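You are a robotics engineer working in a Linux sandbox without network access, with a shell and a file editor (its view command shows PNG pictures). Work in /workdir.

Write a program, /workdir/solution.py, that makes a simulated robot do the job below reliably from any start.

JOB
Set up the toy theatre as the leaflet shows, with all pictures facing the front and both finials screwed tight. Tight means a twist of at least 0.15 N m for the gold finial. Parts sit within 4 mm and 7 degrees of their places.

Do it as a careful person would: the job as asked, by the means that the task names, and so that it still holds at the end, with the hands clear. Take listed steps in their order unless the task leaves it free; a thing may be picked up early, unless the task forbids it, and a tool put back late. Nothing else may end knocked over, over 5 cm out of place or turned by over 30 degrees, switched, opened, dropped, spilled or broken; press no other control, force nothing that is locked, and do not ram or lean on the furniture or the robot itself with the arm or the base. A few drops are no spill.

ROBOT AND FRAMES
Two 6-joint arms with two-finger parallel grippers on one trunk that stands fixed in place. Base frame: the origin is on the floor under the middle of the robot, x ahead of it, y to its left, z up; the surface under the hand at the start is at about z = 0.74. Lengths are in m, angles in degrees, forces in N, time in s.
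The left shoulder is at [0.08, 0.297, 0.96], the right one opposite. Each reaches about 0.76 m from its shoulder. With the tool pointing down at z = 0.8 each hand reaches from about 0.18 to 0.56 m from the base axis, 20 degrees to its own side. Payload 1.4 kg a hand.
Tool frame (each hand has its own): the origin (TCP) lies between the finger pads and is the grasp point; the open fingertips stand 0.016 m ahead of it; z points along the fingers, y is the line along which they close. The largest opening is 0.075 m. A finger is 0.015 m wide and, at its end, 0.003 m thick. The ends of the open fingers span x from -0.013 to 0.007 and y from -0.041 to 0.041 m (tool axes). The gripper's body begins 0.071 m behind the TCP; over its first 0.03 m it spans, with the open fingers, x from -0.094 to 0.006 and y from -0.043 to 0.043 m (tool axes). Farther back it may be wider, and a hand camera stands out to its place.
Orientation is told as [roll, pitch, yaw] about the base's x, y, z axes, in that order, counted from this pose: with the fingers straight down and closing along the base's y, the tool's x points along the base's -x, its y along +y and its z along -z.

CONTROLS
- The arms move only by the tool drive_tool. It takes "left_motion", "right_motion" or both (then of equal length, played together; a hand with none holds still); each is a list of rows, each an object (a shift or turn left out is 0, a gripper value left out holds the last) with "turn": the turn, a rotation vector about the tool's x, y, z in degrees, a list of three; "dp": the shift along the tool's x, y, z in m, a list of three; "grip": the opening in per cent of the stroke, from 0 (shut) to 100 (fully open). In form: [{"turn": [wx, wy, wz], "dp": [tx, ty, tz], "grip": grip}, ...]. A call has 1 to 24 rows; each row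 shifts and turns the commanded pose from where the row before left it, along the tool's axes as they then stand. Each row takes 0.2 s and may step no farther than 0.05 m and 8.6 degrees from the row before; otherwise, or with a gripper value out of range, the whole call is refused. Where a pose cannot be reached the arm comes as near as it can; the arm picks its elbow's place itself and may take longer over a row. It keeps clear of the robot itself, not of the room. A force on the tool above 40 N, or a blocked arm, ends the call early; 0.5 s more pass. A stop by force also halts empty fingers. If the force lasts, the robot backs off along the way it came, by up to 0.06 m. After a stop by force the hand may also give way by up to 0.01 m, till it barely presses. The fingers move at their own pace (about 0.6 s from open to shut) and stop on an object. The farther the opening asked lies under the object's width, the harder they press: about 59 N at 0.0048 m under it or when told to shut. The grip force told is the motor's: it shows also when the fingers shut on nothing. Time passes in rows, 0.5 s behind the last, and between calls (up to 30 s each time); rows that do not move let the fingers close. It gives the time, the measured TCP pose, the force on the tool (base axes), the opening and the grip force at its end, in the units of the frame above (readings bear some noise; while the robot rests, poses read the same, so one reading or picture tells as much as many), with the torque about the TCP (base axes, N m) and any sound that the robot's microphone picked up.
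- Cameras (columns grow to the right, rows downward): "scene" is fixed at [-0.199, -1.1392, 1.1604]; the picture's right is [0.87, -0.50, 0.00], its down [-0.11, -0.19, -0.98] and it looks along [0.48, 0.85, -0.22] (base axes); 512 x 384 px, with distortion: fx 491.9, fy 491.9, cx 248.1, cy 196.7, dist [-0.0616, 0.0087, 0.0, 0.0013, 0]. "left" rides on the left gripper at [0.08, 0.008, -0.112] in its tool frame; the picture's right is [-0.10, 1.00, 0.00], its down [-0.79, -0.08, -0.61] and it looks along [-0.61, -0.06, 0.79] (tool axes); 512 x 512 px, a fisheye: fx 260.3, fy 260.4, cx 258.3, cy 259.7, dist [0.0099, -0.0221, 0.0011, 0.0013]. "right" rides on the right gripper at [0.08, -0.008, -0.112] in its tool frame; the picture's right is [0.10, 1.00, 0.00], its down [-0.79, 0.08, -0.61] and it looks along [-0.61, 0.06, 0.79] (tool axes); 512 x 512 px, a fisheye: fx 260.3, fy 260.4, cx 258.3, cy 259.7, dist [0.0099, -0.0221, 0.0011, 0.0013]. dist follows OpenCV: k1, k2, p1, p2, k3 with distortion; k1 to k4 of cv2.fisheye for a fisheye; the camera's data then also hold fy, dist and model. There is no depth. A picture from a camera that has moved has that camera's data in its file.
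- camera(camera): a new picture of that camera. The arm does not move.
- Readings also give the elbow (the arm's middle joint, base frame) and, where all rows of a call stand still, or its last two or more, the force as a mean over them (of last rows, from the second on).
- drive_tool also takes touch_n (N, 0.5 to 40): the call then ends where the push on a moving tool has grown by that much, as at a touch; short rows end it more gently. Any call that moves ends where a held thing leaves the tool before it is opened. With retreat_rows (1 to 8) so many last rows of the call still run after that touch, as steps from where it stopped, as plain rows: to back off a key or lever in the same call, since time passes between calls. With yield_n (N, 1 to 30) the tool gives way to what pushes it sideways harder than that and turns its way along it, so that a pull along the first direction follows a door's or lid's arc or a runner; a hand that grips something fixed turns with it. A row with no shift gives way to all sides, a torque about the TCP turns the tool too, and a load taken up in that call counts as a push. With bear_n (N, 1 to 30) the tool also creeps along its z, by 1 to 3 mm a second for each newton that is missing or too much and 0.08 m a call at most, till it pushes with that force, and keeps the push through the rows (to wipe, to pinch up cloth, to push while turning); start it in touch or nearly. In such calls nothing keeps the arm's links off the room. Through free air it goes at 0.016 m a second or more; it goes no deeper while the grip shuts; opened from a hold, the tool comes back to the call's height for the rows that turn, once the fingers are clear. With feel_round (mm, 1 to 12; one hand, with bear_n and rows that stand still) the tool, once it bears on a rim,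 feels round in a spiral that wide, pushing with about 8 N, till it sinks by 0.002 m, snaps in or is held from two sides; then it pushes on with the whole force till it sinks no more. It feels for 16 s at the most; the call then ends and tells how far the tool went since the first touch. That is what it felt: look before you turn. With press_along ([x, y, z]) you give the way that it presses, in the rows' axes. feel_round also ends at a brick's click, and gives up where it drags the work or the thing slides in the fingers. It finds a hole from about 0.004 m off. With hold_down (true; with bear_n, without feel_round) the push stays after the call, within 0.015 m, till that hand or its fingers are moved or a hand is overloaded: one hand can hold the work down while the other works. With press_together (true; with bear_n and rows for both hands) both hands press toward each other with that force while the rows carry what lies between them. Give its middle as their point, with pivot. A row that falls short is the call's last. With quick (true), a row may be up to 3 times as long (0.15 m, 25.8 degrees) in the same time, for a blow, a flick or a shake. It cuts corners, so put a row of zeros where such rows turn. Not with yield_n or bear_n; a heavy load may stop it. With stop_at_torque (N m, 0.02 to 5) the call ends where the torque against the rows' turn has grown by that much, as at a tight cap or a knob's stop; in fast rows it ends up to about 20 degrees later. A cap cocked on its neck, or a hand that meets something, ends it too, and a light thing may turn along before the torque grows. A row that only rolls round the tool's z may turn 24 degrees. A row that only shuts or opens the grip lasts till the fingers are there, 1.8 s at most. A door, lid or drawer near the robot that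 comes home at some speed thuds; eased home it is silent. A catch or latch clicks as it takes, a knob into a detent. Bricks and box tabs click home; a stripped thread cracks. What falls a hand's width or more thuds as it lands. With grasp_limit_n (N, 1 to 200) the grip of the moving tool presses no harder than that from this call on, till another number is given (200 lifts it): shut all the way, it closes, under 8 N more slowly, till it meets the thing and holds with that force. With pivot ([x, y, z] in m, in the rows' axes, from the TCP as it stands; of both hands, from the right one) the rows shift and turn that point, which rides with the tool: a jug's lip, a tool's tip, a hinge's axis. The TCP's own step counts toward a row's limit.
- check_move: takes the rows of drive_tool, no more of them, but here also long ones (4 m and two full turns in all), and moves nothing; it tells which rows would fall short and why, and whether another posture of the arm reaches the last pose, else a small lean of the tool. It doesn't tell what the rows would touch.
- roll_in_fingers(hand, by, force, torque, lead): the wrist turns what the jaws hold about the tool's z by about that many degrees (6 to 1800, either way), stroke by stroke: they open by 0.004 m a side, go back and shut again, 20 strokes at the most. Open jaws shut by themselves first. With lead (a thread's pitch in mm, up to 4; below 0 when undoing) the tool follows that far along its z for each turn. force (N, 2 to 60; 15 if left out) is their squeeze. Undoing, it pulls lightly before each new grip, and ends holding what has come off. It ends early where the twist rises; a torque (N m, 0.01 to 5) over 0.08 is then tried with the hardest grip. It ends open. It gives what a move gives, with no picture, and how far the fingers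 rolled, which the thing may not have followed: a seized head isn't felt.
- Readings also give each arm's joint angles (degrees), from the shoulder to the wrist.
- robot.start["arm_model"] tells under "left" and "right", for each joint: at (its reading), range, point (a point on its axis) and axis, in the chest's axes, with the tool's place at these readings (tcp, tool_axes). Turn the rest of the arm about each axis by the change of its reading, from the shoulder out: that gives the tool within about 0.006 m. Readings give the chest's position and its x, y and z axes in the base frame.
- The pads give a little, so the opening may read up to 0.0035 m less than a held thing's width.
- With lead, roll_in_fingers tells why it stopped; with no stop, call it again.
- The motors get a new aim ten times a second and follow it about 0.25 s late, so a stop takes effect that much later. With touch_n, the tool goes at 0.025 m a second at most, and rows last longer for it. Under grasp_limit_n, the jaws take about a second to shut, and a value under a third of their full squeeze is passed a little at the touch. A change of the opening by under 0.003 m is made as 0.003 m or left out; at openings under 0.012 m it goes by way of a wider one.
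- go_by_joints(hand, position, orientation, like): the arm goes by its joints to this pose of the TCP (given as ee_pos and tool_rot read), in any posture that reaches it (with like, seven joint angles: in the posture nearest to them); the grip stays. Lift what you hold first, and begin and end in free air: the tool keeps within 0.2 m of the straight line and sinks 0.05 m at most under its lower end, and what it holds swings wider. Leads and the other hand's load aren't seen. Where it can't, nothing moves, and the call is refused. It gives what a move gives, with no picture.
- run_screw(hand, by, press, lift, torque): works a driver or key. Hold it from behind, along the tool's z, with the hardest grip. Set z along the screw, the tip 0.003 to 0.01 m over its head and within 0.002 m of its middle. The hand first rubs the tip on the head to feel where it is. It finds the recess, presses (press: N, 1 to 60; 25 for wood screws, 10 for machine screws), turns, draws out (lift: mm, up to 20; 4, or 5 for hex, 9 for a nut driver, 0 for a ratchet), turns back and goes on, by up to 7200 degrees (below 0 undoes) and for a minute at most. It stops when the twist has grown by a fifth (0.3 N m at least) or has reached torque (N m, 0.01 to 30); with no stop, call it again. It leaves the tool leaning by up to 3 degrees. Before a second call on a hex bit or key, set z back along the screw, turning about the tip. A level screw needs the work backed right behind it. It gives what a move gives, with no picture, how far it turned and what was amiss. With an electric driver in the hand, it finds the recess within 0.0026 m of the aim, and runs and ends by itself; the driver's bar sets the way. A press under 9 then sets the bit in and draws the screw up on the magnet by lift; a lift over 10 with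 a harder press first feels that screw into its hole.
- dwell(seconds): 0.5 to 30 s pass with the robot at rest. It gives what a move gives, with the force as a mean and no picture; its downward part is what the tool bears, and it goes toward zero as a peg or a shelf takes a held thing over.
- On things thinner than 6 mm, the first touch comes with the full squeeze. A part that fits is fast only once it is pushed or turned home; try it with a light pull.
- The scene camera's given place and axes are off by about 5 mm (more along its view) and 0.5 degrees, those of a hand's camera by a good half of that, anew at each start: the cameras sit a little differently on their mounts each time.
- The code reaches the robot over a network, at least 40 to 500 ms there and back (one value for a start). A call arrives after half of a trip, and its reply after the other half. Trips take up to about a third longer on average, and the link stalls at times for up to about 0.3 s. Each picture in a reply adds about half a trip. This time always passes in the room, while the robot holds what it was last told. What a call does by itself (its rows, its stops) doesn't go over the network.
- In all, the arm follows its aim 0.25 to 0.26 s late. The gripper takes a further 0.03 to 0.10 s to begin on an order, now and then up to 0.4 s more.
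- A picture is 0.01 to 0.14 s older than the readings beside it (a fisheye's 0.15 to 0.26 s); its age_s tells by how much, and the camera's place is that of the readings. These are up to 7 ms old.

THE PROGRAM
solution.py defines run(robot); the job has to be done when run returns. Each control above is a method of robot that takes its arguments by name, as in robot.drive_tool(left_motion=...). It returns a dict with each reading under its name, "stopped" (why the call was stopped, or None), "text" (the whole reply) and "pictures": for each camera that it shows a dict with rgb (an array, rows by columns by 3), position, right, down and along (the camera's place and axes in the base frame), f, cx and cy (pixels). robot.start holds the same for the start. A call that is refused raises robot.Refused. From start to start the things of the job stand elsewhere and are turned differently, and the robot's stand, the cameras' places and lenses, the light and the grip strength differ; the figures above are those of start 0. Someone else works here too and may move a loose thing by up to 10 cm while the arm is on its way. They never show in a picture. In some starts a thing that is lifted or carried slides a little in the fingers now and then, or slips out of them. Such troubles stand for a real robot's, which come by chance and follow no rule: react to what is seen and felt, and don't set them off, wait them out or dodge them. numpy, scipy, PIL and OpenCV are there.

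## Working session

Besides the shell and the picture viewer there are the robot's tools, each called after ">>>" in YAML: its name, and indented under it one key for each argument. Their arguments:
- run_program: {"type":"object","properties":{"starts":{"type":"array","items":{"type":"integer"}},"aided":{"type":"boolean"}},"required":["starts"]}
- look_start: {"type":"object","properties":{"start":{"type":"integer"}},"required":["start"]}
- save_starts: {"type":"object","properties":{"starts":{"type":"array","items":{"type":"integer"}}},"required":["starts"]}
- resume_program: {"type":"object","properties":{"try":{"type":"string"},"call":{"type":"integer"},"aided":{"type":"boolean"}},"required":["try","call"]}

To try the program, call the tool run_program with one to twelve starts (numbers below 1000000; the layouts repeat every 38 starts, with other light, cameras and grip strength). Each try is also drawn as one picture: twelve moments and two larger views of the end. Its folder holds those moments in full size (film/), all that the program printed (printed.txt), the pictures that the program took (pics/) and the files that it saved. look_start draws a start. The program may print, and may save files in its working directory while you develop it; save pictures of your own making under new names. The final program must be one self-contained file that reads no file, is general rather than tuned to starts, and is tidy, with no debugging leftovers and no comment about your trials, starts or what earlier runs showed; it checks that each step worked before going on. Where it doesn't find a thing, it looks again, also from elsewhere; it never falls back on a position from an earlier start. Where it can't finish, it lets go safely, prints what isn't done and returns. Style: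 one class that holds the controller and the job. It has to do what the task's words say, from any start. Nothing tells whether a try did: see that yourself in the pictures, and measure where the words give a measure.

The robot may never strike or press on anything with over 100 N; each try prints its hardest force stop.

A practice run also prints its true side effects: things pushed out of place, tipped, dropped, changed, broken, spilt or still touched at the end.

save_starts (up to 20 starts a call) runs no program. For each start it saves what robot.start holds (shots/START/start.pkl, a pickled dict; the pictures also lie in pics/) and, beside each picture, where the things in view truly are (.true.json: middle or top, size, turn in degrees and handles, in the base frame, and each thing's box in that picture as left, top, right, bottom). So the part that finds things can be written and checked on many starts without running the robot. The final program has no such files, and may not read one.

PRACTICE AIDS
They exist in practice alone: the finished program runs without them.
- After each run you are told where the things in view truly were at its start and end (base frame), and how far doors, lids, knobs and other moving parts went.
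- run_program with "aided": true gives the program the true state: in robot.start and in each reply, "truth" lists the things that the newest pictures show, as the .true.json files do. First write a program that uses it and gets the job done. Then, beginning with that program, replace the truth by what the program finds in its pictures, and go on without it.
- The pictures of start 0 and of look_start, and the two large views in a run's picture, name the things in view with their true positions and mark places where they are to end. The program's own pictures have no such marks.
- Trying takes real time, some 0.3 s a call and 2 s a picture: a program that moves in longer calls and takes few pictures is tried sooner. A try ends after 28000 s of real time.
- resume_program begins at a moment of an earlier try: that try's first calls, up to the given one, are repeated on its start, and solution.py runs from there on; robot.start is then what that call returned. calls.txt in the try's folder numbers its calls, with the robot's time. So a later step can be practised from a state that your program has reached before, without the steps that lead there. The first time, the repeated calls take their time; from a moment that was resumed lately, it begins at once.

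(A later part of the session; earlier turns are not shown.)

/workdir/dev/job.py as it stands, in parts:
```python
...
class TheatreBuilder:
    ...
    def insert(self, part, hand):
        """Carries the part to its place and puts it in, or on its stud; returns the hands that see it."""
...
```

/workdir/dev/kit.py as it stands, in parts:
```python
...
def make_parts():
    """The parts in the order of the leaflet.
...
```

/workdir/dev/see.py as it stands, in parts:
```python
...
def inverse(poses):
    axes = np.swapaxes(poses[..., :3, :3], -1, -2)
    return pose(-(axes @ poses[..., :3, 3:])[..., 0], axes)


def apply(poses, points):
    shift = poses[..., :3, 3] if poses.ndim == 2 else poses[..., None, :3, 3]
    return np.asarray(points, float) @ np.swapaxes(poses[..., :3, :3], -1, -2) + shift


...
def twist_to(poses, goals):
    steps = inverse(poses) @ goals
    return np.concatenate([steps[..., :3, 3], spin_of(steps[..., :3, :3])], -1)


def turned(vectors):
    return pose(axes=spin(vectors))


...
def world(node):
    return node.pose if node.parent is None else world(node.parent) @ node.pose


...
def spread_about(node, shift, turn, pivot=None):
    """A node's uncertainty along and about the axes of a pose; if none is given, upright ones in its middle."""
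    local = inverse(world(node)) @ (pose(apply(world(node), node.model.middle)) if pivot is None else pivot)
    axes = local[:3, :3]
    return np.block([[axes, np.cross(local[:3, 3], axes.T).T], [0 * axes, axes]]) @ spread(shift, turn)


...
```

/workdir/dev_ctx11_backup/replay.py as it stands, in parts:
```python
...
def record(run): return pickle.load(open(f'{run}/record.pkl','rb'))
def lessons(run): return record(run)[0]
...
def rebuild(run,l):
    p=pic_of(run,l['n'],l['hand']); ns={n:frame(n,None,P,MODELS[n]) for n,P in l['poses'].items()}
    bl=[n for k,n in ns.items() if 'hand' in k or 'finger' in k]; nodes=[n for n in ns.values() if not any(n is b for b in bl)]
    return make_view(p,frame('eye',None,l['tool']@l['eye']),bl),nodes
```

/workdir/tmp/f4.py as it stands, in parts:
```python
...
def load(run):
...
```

```bash
cd /workdir && cat dev/harness.py dev/off.py dev/replay.py tmp/f.sh tmp/crop.py; ls runs/036_start117 | head -30
```

```text
# development only: logs, overlays and checkpoints round the builder
import pickle as _pk, time as _time, os as _os, traceback as _tb
np.set_printoptions(precision=1, suppress=True, linewidth=200)
_K = np.r_[[1e3] * 3, [1 / DEG] * 3]
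_log = None
def say(*a):
    global _log
    _log = _log or open('log.txt', 'w'); print(*a, file=_log, flush=True)
def _overlay(view, nodes, wanted):
    im = cv2.resize(np.clip(255 * (view.rgb.clip(0) / 255) ** 0.85, 0, 255).astype(np.uint8), None, fx=2, fy=2, interpolation=cv2.INTER_CUBIC)
    m = outlines(view, nodes, wanted)
    if len(m.owner):
        st, me = find_steps(m, 3); f = ((abs(st) < 1.2) & (me > 0.15)).any(1)
        for p, g in zip(m.pixels, f):
            c = ((p + 0.5) * 2 - 0.5) * 16; cv2.circle(im, (int(c[0]), int(c[1])), 12, (0, 255, 0) if g else (255, 0, 255), -1, cv2.LINE_AA, 4)
    return im[..., ::-1]
class Spy:
    def __init__(s, robot): s.r = robot; s.start = robot.start; s.Refused = getattr(robot, 'Refused', Exception); s.n = 0; s.t = 0; s.calls = []; s.last = {}
    def __getattr__(s, name):
        def f(**kw):
            r = getattr(s.r, name)(**kw); s.n += 1; s.t = r.get('time', s.t)
            if name != 'camera': s.last = r
            s.calls.append((s.n, name, kw, {k: v for k, v in r.items() if k not in ('pictures', 'text')}))
            extra = [l for l in r['text'].split('\n') if l and not l.startswith(('left_', 'right_', 'chest', 'time', 'left joints', 'right joints'))] if name != 'camera' else []
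            if r['stopped'] or extra: say(f'   #{s.n} {name} !', r['stopped'], extra)
            return r
        return f
class Dev(TheatreBuilder):
    depth = 0; QUIET = ('other', 'nodes', 'call', 'room', 'balls', 'body', 'view_of', 'snap', 'keep', 'drive', 'route', 'align', 'look', 'misses', 'goal_costs', 'source_costs', 'meeting', 'watch', 'above', 'glide', 'doubt', 'standoff', 'withdraw', 'close_in', 'let_go', 'target', 'stroke', 'scattered', 'swung', 'pulled', 'shut_idle', 'squeeze', 'engaged', 'seated', 'free_spots', 'handle_hold', 'next_part', 'build', 'reach', 'outlook', 'holder', 'crossing', 'guesses', 'refit', 'touch', 'board_in', 'threaded', 'settle', 'regrip', 'prepare', 'assemble', 'glance', 'misplaced')
    def __init__(s, robot):
        super().__init__(Spy(robot)); s.lessons = []; _os.makedirs('ov', exist_ok=True)
    def align(s, views, loose=(), *a, **kw):
        before = [v.hand.tool.pose for v in views] + [s.stage.pose] + [n.pose for n, _ in loose]; t = _time.time()
        r = super().align(views, loose, *a, **kw)
        after = [v.hand.tool.pose for v in views] + [s.stage.pose] + [n.pose for n, _ in loose]
        say('  ' * s.depth + f'#{s.robot.n} align', 'ok' if r.good else 'BAD', f'{_time.time()-t:.1f}s', [(c, round(float(x), 2)) for c, x in r.by_view], {k: (r.count[k], round(x, 2)) for k, x in r.share.items() if k != 'board'},
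            *[f'{n}{twist_to(x, y) * _K}' for n, x, y in zip([v.hand.name[0] for v in views] + ['st'] + ['pt'] * 9, before, after) if n != 'st' or np.abs(twist_to(x, y) * _K).max() > 0.25])
        for k, v in enumerate(views):
            n = s.robot.n - len(views) + 1 + k
            cv2.imwrite(f'ov/{n:03d}_{v.hand.name}.jpg', _overlay(v, s.nodes(), [x for x in s.nodes() if x is not s.table]))
            root = np.eye(6)
            s.lessons.append(dict(n=n, hand=v.hand.name, good=r.good, joints=v.hand.joints, read=v.hand.read, tool=v.hand.tool.pose, before=before[k], eye=v.hand.eye.pose, opening=v.hand.opening, held=v.hand.held and v.hand.held.name,
                                  poses={x.name: world(x) for x in s.nodes() + v.blinds}, by_view=r.by_view[k]))
        return r
    def watch(s, part, *a, **kw):
        r = super().watch(part, *a, **kw); m = s.misses(part) * 1e3
        seen, col = agreement(r.views, s.nodes(), part)
        say('  ' * s.depth + f'      seen {seen:.2f} col {col.mean():.2f} sh {r.share[part.name]:.2f}', *(('miss', m.ravel(), 'tilt', spin_of((inverse(s.target(part)) @ world(part))[:3, :3]) / DEG) if np.abs(m).max() < 45 else ()))
        return r
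    def glide(s, hand, aim, step, **kw):
        d = (aim - hand.aim)[:3, 3]; r0 = hand.read; r = super().glide(hand, aim, step, **kw)
        if _tb.extract_stack()[-2].name != 'move': say('  ' * s.depth + f'#{s.robot.n} glide', d * 1e3, 'went', (hand.read - r0)[:3, 3] * 1e3, 'lead', (hand.aim - hand.read)[:3, 3] * 1e3, 'F', s.reading(hand))
        return r
    def reading(s, h): return np.array(s.robot.last.get(h.name + '_wrist_force', (0, 0, 0)))
    def persist(s, action, *part):
        s.checkpoint(part[0].name if part else 'step'); return TheatreBuilder.persist(s, action, *part)
    def recover(s, part):
        s.checkpoint('RECOVER'); return TheatreBuilder.recover(s, part)
    def sweep(s, hand, tools, **kw):
        r = super().sweep(hand, tools, **kw)
        say('  ' * s.depth + f'#{s.robot.n} sweep {len(tools)}', r, 'J6', round(hand.joints[5] / DEG), 'Tz', hand.twist, 'F', s.reading(hand), 'err', (hand.tool.pose - tools[-1])[:3, 3] * 1e3); return r
    def plan(s, part):
        t = _time.time(); c, holds = super().plan(part)
        say('  ' * s.depth + f'#{s.robot.n} plan {part.name} {c:.1f}', *[f'{h.hand.name[0]}{h.width*1e3:.0f}' for h in holds], f'{_time.time()-t:.0f}s'); return c, holds
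    def locate(s, parts, views):
        t = _time.time(); _pk.dump((parts, views, s.nodes()), open(f'views_{s.robot.n:03d}.pkl', 'wb')); r = super().locate(parts, views)
        say('  ' * s.depth + f'#{s.robot.n} locate {len(views)} views {_time.time()-t:.0f}s', *[f'{p.name} ' + ('MISSING' if p in r else str(apply(inverse(s.table.pose) @ world(p), p.model.middle) * 1e3)) for p in parts]); return r
    def checkpoint(s, tag):
        _pk.dump({k: v for k, v in vars(s).items() if k not in ('robot', 'lessons', 'setbacks')}, open(f'state_{s.robot.n:03d}.pkl', 'wb')); say(f'== checkpoint {s.robot.n} {tag} t={s.robot.t}')
def _short(x):
    if isinstance(x, Thing): return getattr(x, 'name', 'thing')
    if isinstance(x, np.ndarray): return str(x[:3, 3] * 1e3) if x.shape == (4, 4) else str(x) if x.size < 7 else 'array'
    if isinstance(x, (list, tuple)): return '[' + ','.join(_short(y) for y in x[:4]) + ']'
    return f'{x:.4g}' if isinstance(x, float) else str(x)
def _wrap(name):
    def f(s, *a, **kw):
        t = _time.time(); big = name not in ('move', 'set_opening', 'travel')
        if big: say('  ' * s.depth + f'#{s.robot.n} > {name}', *map(_short, a))
        s.depth += 1
        try: r = getattr(TheatreBuilder, name)(s, *a, **kw)
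        except RuntimeError as e:
            if not hasattr(e, 'told'): e.told = say(f'#{s.robot.n} !! {name}:', e)
            raise
        finally: s.depth -= 1
        more = ''
        if not big: h = a[0]; more = f'F{s.reading(h)} w{h.opening*1e3:.1f}' + (f' err{np.r_[(h.tool.pose[:3,3]-a[1][:3,3])*1e3, spin_of(h.tool.pose[:3,:3]@a[1][:3,:3].T)/DEG]}' if name != 'set_opening' else '')
        say('  ' * s.depth + f'#{s.robot.n} < {name}', *(() if big else map(_short, a)), '->', _short(r), f'{_time.time()-t:.1f}s', more); return r
    return f
for _n, _f in list(vars(TheatreBuilder).items()):
    if callable(_f) and not _n.startswith('_') and _n not in Dev.QUIET and _n not in vars(Dev): setattr(Dev, _n, _wrap(_n))
def run(robot):
    t = _time.time()
    if 'RESUME' in globals():
        d = Dev.__new__(Dev); d.robot = Spy(robot); d.lessons = []; _os.makedirs('ov', exist_ok=True); restore(d, '/workdir/runs/' + RESUME); Dev.prepare = lambda s: None
    else: d = Dev(robot)
    try: dev_main(d)
    except Exception: say(_tb.format_exc()); print(_tb.format_exc().strip().split('\n')[-1])
    finally:
        _pk.dump((d.lessons, d.robot.calls), open('record.pkl', 'wb')); d.checkpoint('end'); print(f'real {_time.time()-t:.0f}s')
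def restore(d, path):
    vars(d).update(_pk.load(open(path, 'rb'))); d.setbacks = (RuntimeError, d.robot.Refused); d.depth = 0; d.robot.n = int(path.split('_')[-1][:-4]); renew(d)
def renew(d):
    fresh = make_parts(); d.P = {p.name: p for p in d.parts}; d.parts = [d.P[f.name] for f in fresh]
    for f, p in zip(fresh, d.parts):
        for k, v in vars(f).items():
            if k not in ('parent', 'pose', 'done') or not hasattr(p, k): setattr(p, k, [d.P[x.name] for x in v] if k == 'bearers' else v)
        p.grips = make_grips(p)
    if d.table.parent is not None:
        d.table.parent, d.table.pose = None, d.board.pose
        for p in d.parts: p.done = p.parent is d.stage
        for h in d.hands: h.squeeze = h.twist = 0
import sys,pickle,glob,time; sys.path.insert(0,'/workdir/dev')
from job import *
import job
np.set_printoptions(precision=1,suppress=True,linewidth=200)
def state(path):
    if not path.endswith('.pkl'): path=sorted(glob.glob(f'/workdir/runs/{path}/state_*.pkl'))[-1]
    else: path='/workdir/runs/'+path
    d=TheatreBuilder.__new__(TheatreBuilder); vars(d).update(pickle.load(open(path,'rb'))); renew(d); return d
def put(h,T,opening=None):
    h.joints=joints_for(h,T)[0]; h.tool.pose=true_tool(h,h.joints); h.read=h.aim=to_links(h,h.joints).tool
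    if opening is not None:
        h.opening=opening
        for f,s in zip(h.fingers,(1,-1)): f.pose=pose(s*opening/2*Y)
def hold(d,p,H):
    p.parent,p.pose=H.hand.tool,inverse(H.pose); H.hand.held=p; H.hand.width=H.width; put(H.hand,H.hand.tool.pose,H.width)
def fake_travel(d):
    def travel(h,g):
        ok=d.route(h,g) is not None
        if ok: put(h,g)
        else: print('   no route')
        return ok
    d.travel=travel
def renew(d):
    fresh = make_parts(); d.P = {p.name: p for p in d.parts}; d.parts = [d.P[f.name] for f in fresh]
    for f, p in zip(fresh, d.parts):
        for k, v in vars(f).items():
            if k not in ('parent', 'pose', 'done') or not hasattr(p, k): setattr(p, k, [d.P[x.name] for x in v] if k == 'bearers' else v)
        p.grips = make_grips(p)
    if d.table.parent is not None:
        d.table.parent, d.table.pose = None, d.board.pose
        for p in d.parts: p.done = p.parent is d.stage
        for h in d.hands: h.squeeze = h.twist = 0
import sys,pickle,glob,json,os; sys.path.insert(0,'/workdir/dev')
from job import *
from PIL import Image
_parts={p.name:p for p in make_parts()}
MODELS={**{n:p.model for n,p in _parts.items()},'board':board_model(),'stage':stage_model(),'table':table_model()}
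for h in('left','right'):
    MODELS[h+' hand']=palm_model()
    for k in(1,-1): MODELS[f'{h} finger {k}']=finger_model(k)
import functools
@functools.cache
def record(run): return pickle.load(open(f'{run}/record.pkl','rb'))
def lessons(run): return record(run)[0]
def pic_of(run,n,hand):
    L=[l for l in lessons(run) if l['n']>0]; fs=sorted(glob.glob(f'{run}/pics/*.png'),key=lambda f:int(os.path.basename(f).split('_')[0])); calls=record(run)[1]
    cams=[c[0] for c in calls if c[1]=='camera']; fs=[f for f in fs if not os.path.basename(f).startswith('000')]
    f=fs[cams.index(n)-len(cams)]; assert hand in f,(f,hand)
    p=json.load(open(f[:-4]+'.json')); p['rgb']=np.array(Image.open(f).convert('RGB')); return p
def rebuild(run,l):
    p=pic_of(run,l['n'],l['hand']); ns={n:frame(n,None,P,MODELS[n]) for n,P in l['poses'].items()}
    bl=[n for k,n in ns.items() if 'hand' in k or 'finger' in k]; nodes=[n for n in ns.values() if not any(n is b for b in bl)]
    return make_view(p,frame('eye',None,l['tool']@l['eye']),bl),nodes
#!/bin/bash
sed -n "$2,$3p" /workdir/runs/$1/log.txt | sed 's/-> None //; s/  */ /g; s/\[ /[/g' | cut -c1-${W:-240}
"""crop.py out RUN part size n... : crops (raw | overlay) round a part in pictures"""
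import sys,pickle,glob; sys.path.insert(0,'/workdir/dev')
from off import *
import __main__; __main__.Thing=Thing
out,run,name,size=sys.argv[1:5]; size=int(size)
L,C=pickle.load(open(f'/workdir/runs/{run}/record.pkl','rb')); d=state(run); tiles=[]
for n in map(int,sys.argv[5:]):
    l=[x for x in L if x['n']==n][-1]; h=d.left if l['hand']=='left' else d.right
    v=d.optics[h.name]; h.tool.pose=l['tool']; h.eye.pose=l['eye']; v.eye=h.eye
    P=l['poses'].get(name,l['poses']['stage']); mid=d.P[name].model.middle if name in d.P else 0*Z
    c=(project(v,apply(P,mid[None]))[0]*2).astype(int).clip(size,1024-size)
    im=cv2.imread(f'/workdir/runs/{run}/ov/{n:03d}_{h.name}.jpg')[c[1]-size:c[1]+size,c[0]-size:c[0]+size]
    im=cv2.resize(im,(400,400),interpolation=cv2.INTER_CUBIC); cv2.putText(im,f'{n} {h.name}',(5,20),0,0.6,(0,255,255),2); tiles.append(im)
while len(tiles)%4: tiles.append(0*tiles[0])
cv2.imwrite(out,np.vstack([np.hstack(tiles[k:k+4]) for k in range(0,len(tiles),4)]))
calls.txt
film
film.png
log.txt
ov
pics
printed.txt
record.pkl
solution.py
state_017.pkl
state_049.pkl
state_078.pkl
state_108.pkl
state_137.pkl
state_168.pkl
state_203.pkl
state_205.pkl
state_277.pkl
state_318.pkl
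state_361.pkl
state_397.pkl
state_514.pkl
state_769.pkl
state_776.pkl
views_011.pkl
views_017.pkl
views_218.pkl
```

```bash
cd /workdir; cat dev/truth.py; cat runs/036_start121/printed.txt; grep -n 'checkpoint\|!!' runs/036_start121/log.txt runs/036_start122/log.txt runs/036_start123/log.txt runs/036_start117/log.txt | cut -c1-140
```

```text
import json,glob,numpy as np
def truth(k):
    T={};F=[]
    for f in glob.glob(f'/workdir/shots/{k%38}/pics/*.true.json'):
        for t in json.load(open(f))['things']:
            T.setdefault(t['name'],t)
            if t['name']=='gold finial' and t['centre'] not in F: F.append(t['centre'])
    b=T['tower cutout']['centre']; T['S']=np.array([round(b[0]+.03,2),round(b[1]+.285,2),0.764]); T['F']=F
    return T
The theatre is set up.
real 2688s
runs/036_start121/log.txt:34:== checkpoint 11 step t=27.2
runs/036_start121/log.txt:39:== checkpoint 11 flower bank t=27.2
runs/036_start121/log.txt:88:== checkpoint 40 creature t=92.3
runs/036_start121/log.txt:139:== checkpoint 69 pine tree t=134.6
runs/036_start121/log.txt:194:== checkpoint 102 oak tree t=177.8
runs/036_start121/log.txt:242:== checkpoint 130 tower t=215.7
runs/036_start121/log.txt:298:== checkpoint 164 mountain t=265.7
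runs/036_start121/log.txt:351:== checkpoint 195 night sky t=313.5
runs/036_start121/log.txt:408:== checkpoint 228 left post t=358.7
runs/036_start121/log.txt:464:== checkpoint 262 right post t=412.4
runs/036_start121/log.txt:532:== checkpoint 306 arch t=478.6
runs/036_start121/log.txt:620:== checkpoint 371 right finial t=554.8
runs/036_start121/log.txt:749:== checkpoint 495 left finial t=843.6
runs/036_start121/log.txt:1012:== checkpoint 736 step t=1276.6
runs/036_start121/log.txt:1015:== checkpoint 736 step t=1276.6
runs/036_start121/log.txt:1038:== checkpoint 743 end t=1293.0
runs/036_start122/log.txt:34:== checkpoint 11 step t=28.9
runs/036_start122/log.txt:38:== checkpoint 11 flower bank t=28.9
runs/036_start122/log.txt:86:== checkpoint 39 creature t=101.1
runs/036_start122/log.txt:141:== checkpoint 71 pine tree t=153.8
runs/036_start122/log.txt:197:== checkpoint 104 oak tree t=207.5
runs/036_start122/log.txt:246:== checkpoint 134 tower t=258.1
runs/036_start122/log.txt:299:== checkpoint 166 mountain t=313.4
runs/036_start122/log.txt:354:== checkpoint 199 night sky t=370.5
runs/036_start122/log.txt:408:== checkpoint 231 left post t=417.7
runs/036_start122/log.txt:457:== checkpoint 259 right post t=469.7
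runs/036_start122/log.txt:522:== checkpoint 303 arch t=552.4
runs/036_start122/log.txt:581:== checkpoint 339 right finial t=612.9
runs/036_start122/log.txt:704:== checkpoint 459 left finial t=928.4
runs/036_start122/log.txt:879:== checkpoint 626 step t=1305.7
runs/036_start122/log.txt:882:== checkpoint 626 step t=1305.7
runs/036_start122/log.txt:905:== checkpoint 633 end t=1325.2
runs/036_start123/log.txt:34:== checkpoint 10 step t=24.2
runs/036_start123/log.txt:38:== checkpoint 10 flower bank t=24.2
runs/036_start123/log.txt:94:== checkpoint 46 creature t=99.4
runs/036_start123/log.txt:142:== checkpoint 74 pine tree t=138.3
runs/036_start123/log.txt:193:== checkpoint 103 oak tree t=174.5
runs/036_start123/log.txt:245:== checkpoint 135 tower t=219.2
runs/036_start123/log.txt:305:== checkpoint 173 mountain t=272.2
runs/036_start123/log.txt:357:== checkpoint 203 night sky t=317.9
runs/036_start123/log.txt:502:== checkpoint 283 left post t=481.3
runs/036_start123/log.txt:558:== checkpoint 317 right post t=529.9
runs/036_start123/log.txt:574:#325 !! travel: stopped in row 6 (right hand): the held thing left the tool; the commanded pose is now the mea
runs/036_start123/log.txt:575:== checkpoint 325 RECOVER t=546.0
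runs/036_start123/log.txt:685:== checkpoint 386 arch t=670.0
runs/036_start123/log.txt:743:== checkpoint 421 right finial t=719.1
runs/036_start123/log.txt:882:== checkpoint 555 left finial t=1017.1
runs/036_start123/log.txt:1152:== checkpoint 801 step t=1430.2
runs/036_start123/log.txt:1189:== checkpoint 828 step t=1473.6
runs/036_start123/log.txt:1211:== checkpoint 834 end t=1491.8
runs/036_start117/log.txt:53:== checkpoint 17 step t=70.7
runs/036_start117/log.txt:57:== checkpoint 17 flower bank t=70.7
runs/036_start117/log.txt:109:== checkpoint 49 creature t=128.8
runs/036_start117/log.txt:158:== checkpoint 78 pine tree t=169.6
runs/036_start117/log.txt:210:== checkpoint 108 oak tree t=214.0
runs/036_start117/log.txt:259:== checkpoint 137 tower t=257.9
runs/036_start117/log.txt:312:== checkpoint 168 mountain t=303.0
runs/036_start117/log.txt:368:== checkpoint 203 night sky t=360.9
runs/036_start117/log.txt:379:#205 !! take: the left hand finds no free way
runs/036_start117/log.txt:380:== checkpoint 205 RECOVER t=369.6
runs/036_start117/log.txt:501:== checkpoint 277 left post t=536.7
runs/036_start117/log.txt:563:== checkpoint 318 right post t=601.5
runs/036_start117/log.txt:629:== checkpoint 361 arch t=665.0
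runs/036_start117/log.txt:688:== checkpoint 397 right finial t=717.0
runs/036_start117/log.txt:810:== checkpoint 514 left finial t=1007.2
runs/036_start117/log.txt:1071:== checkpoint 769 step t=1451.2
runs/036_start117/log.txt:1074:== checkpoint 769 step t=1451.2
runs/036_start117/log.txt:1097:== checkpoint 776 end t=1472.0
```

```bash
cd /workdir && W=230 tmp/f.sh 036_start121 351 408; echo; W=420 tmp/f.sh 036_start121 1015 1038 | grep align; echo; W=230 tmp/f.sh 036_start117 259 312 | tail -16; W=600 tmp/f.sh 036_start117 1074 1097 | grep align
```

```text
== checkpoint 195 night sky t=313.5
#195 > install night sky
 #195 plan night sky 0.8 l4 4s
 #195 > take night sky thing
 #196 < set_opening left 0.018 2.4s F[-0.1 0.2 -0.9] w18.1
 #197 < travel left [462.1 280.2 916.7] -> True 2.0s F[0.4 -0.1 -0.5] w18.1 err[1.5 0.4 3.5 0.5 -0.8 0.2]
 #198 align ok 0.2s [(1186, 0.89)] {'stage': (216, 0.96), 'night sky': (111, 0.85)} l[0.5 0.5 0.5 -0. -0.2 0.1] pt[-0.1 -0.1 0. -0. 0.1 -0. ]
 seen 0.87 col 0.56 sh 0.85
 #199 < move left [462.1 274.1 897.7] 1.5s F[0.9 0. 0.4] w18.1 err[-0.8 -0.2 -0.8 0.1 -0.3 -0.1]
 #200 align ok 0.2s [(1201, 0.89)] {'stage': (230, 0.95), 'night sky': (133, 0.92)} l[1.1 -0.1 -0.5 -0.1 0. -0.2] pt[-0. 0. 0. -0. 0.1 0. ]
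 seen 0.89 col 0.38 sh 0.92
 #201 < move left [462.2 268.1 878.6] 1.3s F[0.2 0.7 0.4] w18.1 err[0. 0.2 -0.8 -0.1 -0.1 0.1]
 #202 align ok 0.2s [(1134, 0.87)] {'stage': (204, 0.94), 'night sky': (109, 0.76)} l[0.2 0.2 -0.4 -0. -0.1 -0. ] pt[-0.1 0. -0. -0. -0.1 -0.1]
 seen 0.90 col 0.33 sh 0.76
 #203 < set_opening left 0 2.3s F[0.1 -0.5 0.6] w3.1
 #203 < take 12.8s 
 #204 < move left [462.2 268.5 907.6] 4.3s F[-0.4 0.7 -1.1] w3.1 err[-1.3 -0.4 -1.9 0.1 0.5 -0. ]
 #204 > insert night sky left
 #204 > park right
 #205 < travel right [270. -360. 970.] -> True 4.0s F[1.1 -0.2 0.5] w0.0 err[1.5 1.3 -0.1 0.2 0.1 0.8]
 #205 < park -> True 4.0s 
 #206 < travel left [442.4 18.8 925.6] -> True 4.1s F[-5.5 3.1 -1.7] w3.1 err[-1.1 3.3 -1.6 0.3 0.5 -0.3]
 #207 align ok 0.4s [(659, 0.92)] {'stage': (240, 1.0), 'night sky': (80, 0.89)} l[1.1 0.5 -0.9 -0. 0.1 0. ] pt[-0.2 -0.1 0. -0. 0. -0.4]
 seen 0.89 col 0.41 sh 0.89 miss [-1.3 5.5 39.1 -2.8 5.6 38.2] tilt [0.4 0.5 -0.6]
 #207 > stand_by night sky left array
 #207 > aim right array 0.19 0.6109 [[0.4 0.1 1. ]] [[array,array]]
 #208 < travel right [353.4 -35.1 910.1] -> True 8.4s F[-0.2 0.5 0.6] w0.0 err[1.6 -1.4 0.6 0.1 0.2 -0.7]
 #208 < aim -> True 10.0s 
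 #208 < stand_by -> [left,right] 10.0s 
 #210 align ok 0.3s [(659, 0.92), (1068, 0.85)] {'stage': (563, 0.99), 'night sky': (396, 0.84)} l[-0. 0.3 0. -0.1 -0. -0. ] r[1.4 0.2 0.5 -0.1 -0. 0.2] pt[0.6 0.9 0.1 0.3 -0.2 0.1]
 seen 0.94 col 0.33 sh 0.84 miss [-0.4 5.9 39.8 -1.6 5.9 38.3] tilt [0.6 0.2 -0.5]
 #210 > peck night sky left [left,right]
 #211 < move left [442.5 18.4 902.4] 0.004 3.4s F[1.2 -0.1 0.3] w3.1 err[-0.8 0.9 -3.2 0.2 0.4 0.2]
 #213 align ok 0.9s [(623, 0.9), (983, 0.76)] {'stage': (461, 0.98), 'night sky': (420, 0.66)} l[0.3 0.2 -0.1 0. -0. 0. ] r[0.4 -0. -0.2 -0. 0. -0. ] pt[-0.4 -0.6 -0. -0. 0.1 -0. ]
 seen 0.92 col 0.31 sh 0.66 miss [-2.2 0.8 13.8 -1.8 0.8 13.5] tilt [0.1 0.6 0.2]
 #214 < move left [442.6 19. 892. ] 0.002 4.1s F[2.7 -1.2 4. ] w3.1 err[-0.9 0.4 3.4 0. 0.3 0.1]
 #216 align ok 0.3s [(619, 0.91), (972, 0.75)] {'stage': (456, 0.98), 'night sky': (416, 0.65)} l[-0.1 -0.1 0.1 0. -0.1 -0. ] r[0. -0. -0. -0. -0. 0.] pt[-0. 0.1 0.1 0.1 0. 0.1]
 seen 0.92 col 0.31 sh 0.65 miss [-2.1 0.3 10. -1.6 0.3 9.9] tilt [0.1 0.3 0.2]
 #217 < move left [443.7 18.9 902.4] 0.004 3.9s F[-1.8 0.3 -1.2] w3.1 err[-1.7 1.2 -3.2 0.3 0.4 -0.1]
 #218 < move left [443.7 18.9 891.9] 0.002 4.1s F[-0.2 0.4 2.2] w3.1 err[-0.7 0.4 1.2 0.2 0.2 0.1]
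 #220 align ok 0.3s [(581, 0.87), (956, 0.76)] {'stage': (426, 0.93), 'night sky': (387, 0.65)} l[-0.6 -0.2 0.2 0.1 -0.1 0.2] r[-0. -0.1 -0. 0. -0. 0. ] pt[-0.2 -0.3 -0. -0.2 0.1 -0.1]
 seen 0.91 col 0.30 sh 0.65 miss [-0.1 -0.4 7.7 -0.5 -0.4 7.9] tilt [-0.1 0.2 -0.2]
 #220 > press_home night sky left [left,right]
 #221 < move left [442.6 18.8 881.4] 0.002 6.5s F[-1.1 0.7 1.4] w3.1 err[-0.2 0.7 3.8 -0.3 0.1 -0.1]
 #223 align ok 0.6s [(575, 0.88), (935, 0.74)] {'stage': (449, 0.85), 'night sky': (347, 0.7)} l[0.1 0.2 -0.2 -0.1 0.1 -0.1] r[0. -0. -0. -0. -0. 0.] pt[0.1 0.1 -0.1 0. -0. 0. ]
 seen 0.88 col 0.30 sh 0.70 miss [-0.3 0.5 -0.4 -0.3 0.5 0.1] tilt [-0.2 0.1 -0. ]
 #223 < press_home -> True 9.3s 
 #223 < peck 33.2s 
 #223 < insert -> [left,right] 54.8s 
 #224 < move left [442.6 18.8 885.5] 0.002 5.0s F[-2.1 1.4 -0.4] w3.1 err[-0.4 0. 0.4 -0.2 0.1 -0. ]
 #225 < set_opening left 0.013 1.9s F[-0.2 1.3 0.4] w13.1
 #226 < move left [442.1 34.2 933.3] 5.6s F[-5.1 2. -1.8] w13.1 err[-0.3 0.1 -0.4 -0.1 0.3 -0.3]
 #228 align ok 0.6s [(808, 0.75), (937, 0.76)] {'stage': (498, 0.83), 'night sky': (521, 0.6)} l[-0.3 -0.8 1.5 0.1 0.1 0.1] r[0. -0. -0. -0. 0. 0.] pt[0.6 0.1 -0.2 0. -3.6 -0. ]
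 seen 0.93 col 0.42 sh 0.68 miss [0.4 0.3 0.1 0.4 0.3 0.2] tilt [-0.1 -3.7 -0. ]
#228 < install 91.0s 
#228 plan left post 0.5 r16 1s
#228 plan right post 4.4 r16 l16 9s
== checkpoint 228 left post t=358.7

 #741 align ok 1.2s [(2353, 0.84), (1892, 0.86)] {'stage': (526, 0.93), 'flower bank': (131, 0.89), 'creature': (228, 0.74), 'pine tree': (179, 0.83), 'oak tree': (231, 0.83), 'tower': (177, 0.75), 'mountain': (296, 0.83), 'night sky': (345, 0.74), 'left post': (193, 0.89), 'right post': (215, 0.84), 'arch': (206, 0.94), 'right finial': (106, 0.9), 'left finial': (80, 0.72)} l[0.1 -0.4 -0.8 0. -0. -0.2] r[-1.4 0.7 0.

 #160 align ok 0.3s [(915, 0.94), (618, 0.75)] {'stage': (777, 0.89), 'tower': (255, 0.87)} r[-0.6 0.5 0.2 -0.1 0. -0.1] l[0. -0. 0.1 0. 0. 0. ] pt[-0.1 0.7 -0.1 0.2 0. -0. ]
 seen 0.80 col 0.38 sh 0.87 miss [-0.5 1. 8.5 -0.5 1. 8.2] tilt [0.4 -0. -0.1]
 #160 > press_home tower right [right,left]
 #161 < move right [494.4 -77.6 864.4] 0.002 5.9s F[1. 0.5 4.9] w3.0 err[-0.3 -0.1 3.3 0.2 -0.2 0.1]
 #163 align ok 0.6s [(884, 0.95), (594, 0.77)] {'stage': (753, 0.92), 'tower': (238, 0.9)} r[0.3 -0.3 -0.5 0.1 -0. 0.1] l[0. 0. 0. 0. 0. 0.] pt[-0.1 -0.5 -0.2 -0.2 0.1 -0. ]
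 seen 0.75 col 0.39 sh 0.90 miss [0.4 -0.5 -0.5 0.4 -0.5 -0.6] tilt [0. -0.2 -0.1]
 #163 < press_home -> True 9.0s 
 #163 < peck 20.2s 
 #163 < insert -> [right,left] 39.6s 
 #164 < move right [494.4 -77.5 868.6] 0.002 4.1s F[-2.2 -2.1 -1.1] w3.0 err[-0.7 0.2 -0.3 -0.1 0. 0.1]
 #165 < set_opening right 0.013 2.1s F[-2. -0.5 -0.2] w13.1
 #166 < move right [494.2 -84.8 917.2] 1.6s F[-3.2 -1.1 -2. ] w13.1 err[-0.1 0.2 0.8 -0.1 0.2 -0.1]
 #168 align ok 0.3s [(965, 0.93), (622, 0.76)] {'stage': (740, 0.89), 'tower': (279, 0.88)} r[-0.7 0.2 0.1 -0. 0. -0.1] l[0. -0. 0. -0. -0. -0.] pt[0.5 -0. 0.1 0.2 0. -0.2]
 seen 0.86 col 0.37 sh 0.88 miss [-0.2 0. -0.2 -0.2 0. -0.3] tilt [0.1 0. -0.1]
#168 < install 70.0s 
== checkpoint 168 mountain t=303.0
 #774 align ok 1.2s [(1753, 0.78), (2124, 0.81)] {'stage': (468, 0.9), 'flower bank': (153, 0.81), 'creature': (247, 0.82), 'pine tree': (214, 0.72), 'oak tree': (212, 0.83), 'tower': (314, 0.59), 'mountain': (362, 0.82), 'night sky': (369, 0.77), 'left post': (243, 0.82), 'right post': (234, 0.86), 'arch': (152, 0.84), 'right finial': (87, 0.82), 'left finial': (80, 0.7)} l[0.6 0.3 -0.8 -0.2 -0. -0.1] r[-2.1 0.1 0.6 -0.3 -0.1 -0. ] pt[0.1 -0. 0. 0. -0.5 -0.1] pt[-0.1 -0. 0. -0. -0.1 -0. ] pt[-0. -0. 0. 0. -0.1 0.1] pt[0.2 0. 0. -0. -0. -0.4] pt[0. -0.2 0.1 0.2 0.5 0.4] pt[-0. 0. 0. 0. 0.2 0.1
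```

```bash
cd /workdir && cat > tmp/x1.py <<'EOF'
"""tilts of the cards: last held look, first free look, final look"""
import sys,pickle,glob; sys.path.insert(0,'/workdir/dev')
from off import *
import __main__; __main__.Thing=Thing
P={p.name:p for p in make_parts()}
for run in sys.argv[1:]:
    L,C=pickle.load(open(f'{run}/record.pkl','rb'))
    out=[]
    for name,p in P.items():
        if p.kind not in('cutout',): continue
        rel=lambda l: twist_to(l['poses']['stage']@p.place,l['poses'][name])
        held=[k for k,l in enumerate(L) if l['held']==name]
        if not held: continue
        k=held[-1]
        free=next((l for l in L[k+1:] if l['n']>L[k]['n']+1),None)
        if free is None: continue
        mid=lambda l: (apply(inverse(l['poses']['stage']@p.place)@l['poses'][name],p.model.middle)-p.model.middle)*1e3
        out.append(f"{name[:3]} {rel(L[k])[4]/DEG:4.1f} {rel(free)[4]/DEG:4.1f} {rel(L[-1])[4]/DEG:4.1f}")
    print(run[5:],' | '.join(out))
EOF
python tmp/x1.py runs/036_* runs/035_start{81,86,95,112,113}
```

```text
036_start114 flo  1.7  1.1 -0.4 | cre -0.0  0.3  0.0 | pin  0.2  0.3  0.0 | oak -0.0  0.3  3.5 | tow  0.1  0.1  0.9 | mou  0.0  0.2  0.2 | nig  0.0  0.1  0.1
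036_start115 flo  2.0  2.3 -0.6 | cre  0.1  0.3 -0.0 | pin  0.0  0.1  0.1 | oak  0.0 -1.9 -0.0 | tow  0.1 -0.0  0.1 | mou -0.1 -0.1  0.1 | nig  0.0 -0.5  0.1
036_start117 flo -0.2  0.8 -0.5 | cre  0.1 -0.0 -0.1 | pin  0.4  0.2 -0.1 | oak -0.2  0.0 -0.0 | tow -0.2  0.0  0.5 | mou -0.1 -0.2  0.2 | nig  0.2  0.2  0.1
036_start120 flo  0.5  0.7  0.5 | cre -0.0  0.0  0.1 | pin  0.3  0.1 -0.0 | oak  0.0  0.2 -0.0 | tow  0.1  0.2 -0.0 | mou  0.1  0.1  0.1 | nig  0.3  0.1  0.1
036_start121 flo -0.1 -0.0  0.2 | cre  0.2  0.2 -0.1 | pin  0.0  0.0 -0.0 | oak -0.1  0.1 -0.1 | tow  0.1 -0.0 -0.1 | mou  0.3  0.2  0.2 | nig  0.1 -3.5 -3.6
036_start122 flo  0.4  0.4  1.1 | cre  0.0  0.2  0.0 | pin  0.1  0.2  0.1 | oak  0.4 -0.0 -0.0 | tow -0.2  0.1  0.1 | mou -0.1  0.0  0.3 | nig  0.1  0.0  3.8
036_start123 flo  1.9  2.1 -0.2 | cre -0.1 -0.0  0.1 | pin  0.0  0.2 -0.0 | oak -0.1  0.3 -3.5 | tow  0.0  0.2  0.1 | mou -0.1  0.2  0.1 | nig -0.1  0.1  0.1
036_start125 flo -0.7  0.6 -0.6 | cre  0.2  0.1  0.1 | pin  0.3  0.0  0.0 | oak -0.1  0.1  0.1 | tow  0.2  0.1  0.1 | mou -0.1 -0.1 -0.1 | nig -0.0  0.2  0.2
036_start126 flo  0.8  1.5 -0.2 | cre -0.0  0.1 -0.0 | pin  0.1 -0.1  0.1 | oak -0.2 -2.7  2.2 | tow -0.3 -0.0 -0.1 | mou  0.2  0.2  0.1 | nig -0.0  0.1  0.0
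036_start129 flo  0.4  0.6  0.9 | cre  0.0  0.2  0.1 | pin  0.2  0.2 -0.0 | oak -0.1  0.0  0.1 | tow -0.2  0.0  0.0 | mou  0.4  0.3  0.2 | nig -0.1 -0.0  0.1
036_start142 flo  2.1  1.9 -0.1 | cre -0.1  0.3 -0.1 | pin -0.0  0.1  0.2 | oak -0.0  0.4 -0.0 | tow  0.0  0.1  0.1 | mou  0.0  0.1  0.2 | nig  0.1  0.2  0.1
036_start147 flo  0.4  0.6  0.3 | cre  0.0  0.1  0.1 | pin -0.2  0.1  0.1 | oak  0.1  0.0  3.6 | tow  0.1  0.2  0.2 | mou -0.1 -0.1  0.1 | nig -0.3  0.0  0.2
035_start81 flo  0.7  0.2  0.2 | cre -0.0  0.1  0.5 | pin  0.1  0.2 -0.0 | oak -0.1  0.2  3.5 | tow  0.0  0.3  0.1 | mou  0.2  0.1  0.1 | nig  0.1  0.0 -0.0
035_start86 flo  0.7  0.7  0.8 | cre  0.1  0.1 -0.3 | pin  0.2  0.2  0.1 | oak -0.0 -1.7  3.6 | tow -0.1 -0.2  0.1 | mou -0.1  0.2  0.1 | nig -0.1 -0.1  0.0
035_start95 flo  0.4  0.8  0.1 | cre  0.2  0.2  0.0 | pin  0.3  0.3  0.1 | oak  0.5  0.1 -0.1 | tow -0.3  0.2  0.1 | mou  0.2  0.2  0.0 | nig  0.1  0.1  0.1
035_start112 flo  0.1  0.5  0.1 | cre  0.4  0.4 -0.0 | pin  0.3 -0.0 -0.1 | oak -0.0  0.2  0.0 | tow  0.2  0.4 -0.4 | mou -0.0  0.2  0.2 | nig -0.2  0.3 -0.0
035_start113 flo  1.4  1.4  0.5 | cre  0.1  0.3  0.1 | pin  0.2  0.2 -0.0 | oak -0.1 -0.3 -0.1 | tow -0.1  0.0  0.1 | mou  0.2 -0.0  0.1 | nig -0.1 -3.5 -3.5
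```

```bash
cd /workdir && cat > tmp/x2.py <<'EOF'
"""x2.py RUN part from to step: refit the part alone in recorded pictures"""
import sys; sys.path.insert(0,'/workdir/dev')
from replay import *
import __main__; __main__.Thing=Thing
np.set_printoptions(precision=1,suppress=True,linewidth=200)
run,name,a,b,step=sys.argv[1],sys.argv[2],*map(int,sys.argv[3:6])
P={p.name:p for p in make_parts()}; p=P[name]
for l in [l for l in lessons(run) if a<=l['n']<=b][::step]:
    v,nodes=rebuild(run,l); node=next(n for n in nodes if n.name==name); goal=l['poses']['stage']@p.place
    best=None
    for tilt in (0,-6,6):
        node.pose=goal@turned(tilt*DEG*X)
        r=fit([v],nodes,[node],[(node,spread_about(node,1,np.array([3,2,0.7]),world(node)))])
        if best is None or r.share[name]>best[0]+.02: best=(r.share[name],r.count[name],twist_to(goal,node.pose)*np.r_[[1e3]*3,[1/DEG]*3])
    print(l['n'],l['hand'],f'{best[0]:.2f}',best[1],best[2])
EOF
python tmp/x2.py runs/036_start117 tower 168 780 9
```

```text
168 left 0.90 219 [-0.1  0.1 -0.1 -0.1 -0.2 -0.2]
189 left 0.97 64 [-0.  -0.   0.   0.7 -0.  -0.1]
212 right 0.70 101 [ 0.2 -0.4 -0.8 -2.6  0.4  0. ]
237 left 0.89 135 [ 0.1  0.2  0.3  0.3  0.3 -0. ]
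256 left 0.85 82 [-0.1 -0.  -0.   0.3 -0.4  0. ]
272 right 0.82 130 [ 0.1  0.   0.1 -0.   0.  -0. ]
294 left 0.80 153 [-0.2  0.6 -0.4  0.1  0.7  0.1]
312 left 0.80 119 [-0.2 -0.1  0.1 -0.3  0.  -0.2]
334 right 0.50 2 [ 0. -0.  0. -6.  0. -0.]
353 right 0.87 95 [ 0.1 -0.   0.2 -0.1  0.4 -0.1]
376 right 0.79 143 [-0.   0.1  0.1  0.6  0.1  0. ]
391 right 0.94 137 [-0.2  0.2  0.   0.4  0.2 -0.1]
411 left 0.89 100 [-0.1 -0.2  0.2  0.3  0.1 -0.1]
429 right 0.70 175 [ 0.2  0.   0.1 -0.4 -0.1  0.2]
489 left 0.90 102 [ 0.5 -0.3  0.6  7.6  1.1 -0. ]
530 left 0.79 28 [0.1 0.1 0.  5.7 0.2 0. ]
544 right 0.00 0 [0. 0. 0. 0. 0. 0.]
557 left 0.80 35 [ 0.3 -0.2  0.5  8.1  1.   0.1]
571 right 0.00 0 [0. 0. 0. 0. 0. 0.]
584 left 0.83 30 [ 0.2 -0.1  0.4  7.4  0.8  0.1]
598 right 0.00 0 [0. 0. 0. 0. 0. 0.]
611 left 0.76 29 [ 0.2 -0.1  0.4  7.7  1.   0.1]
665 right 0.00 0 [0. 0. 0. 0. 0. 0.]
728 left 0.68 63 [ 0.2 -0.1  0.3  3.9 -1.1  0.1]
```

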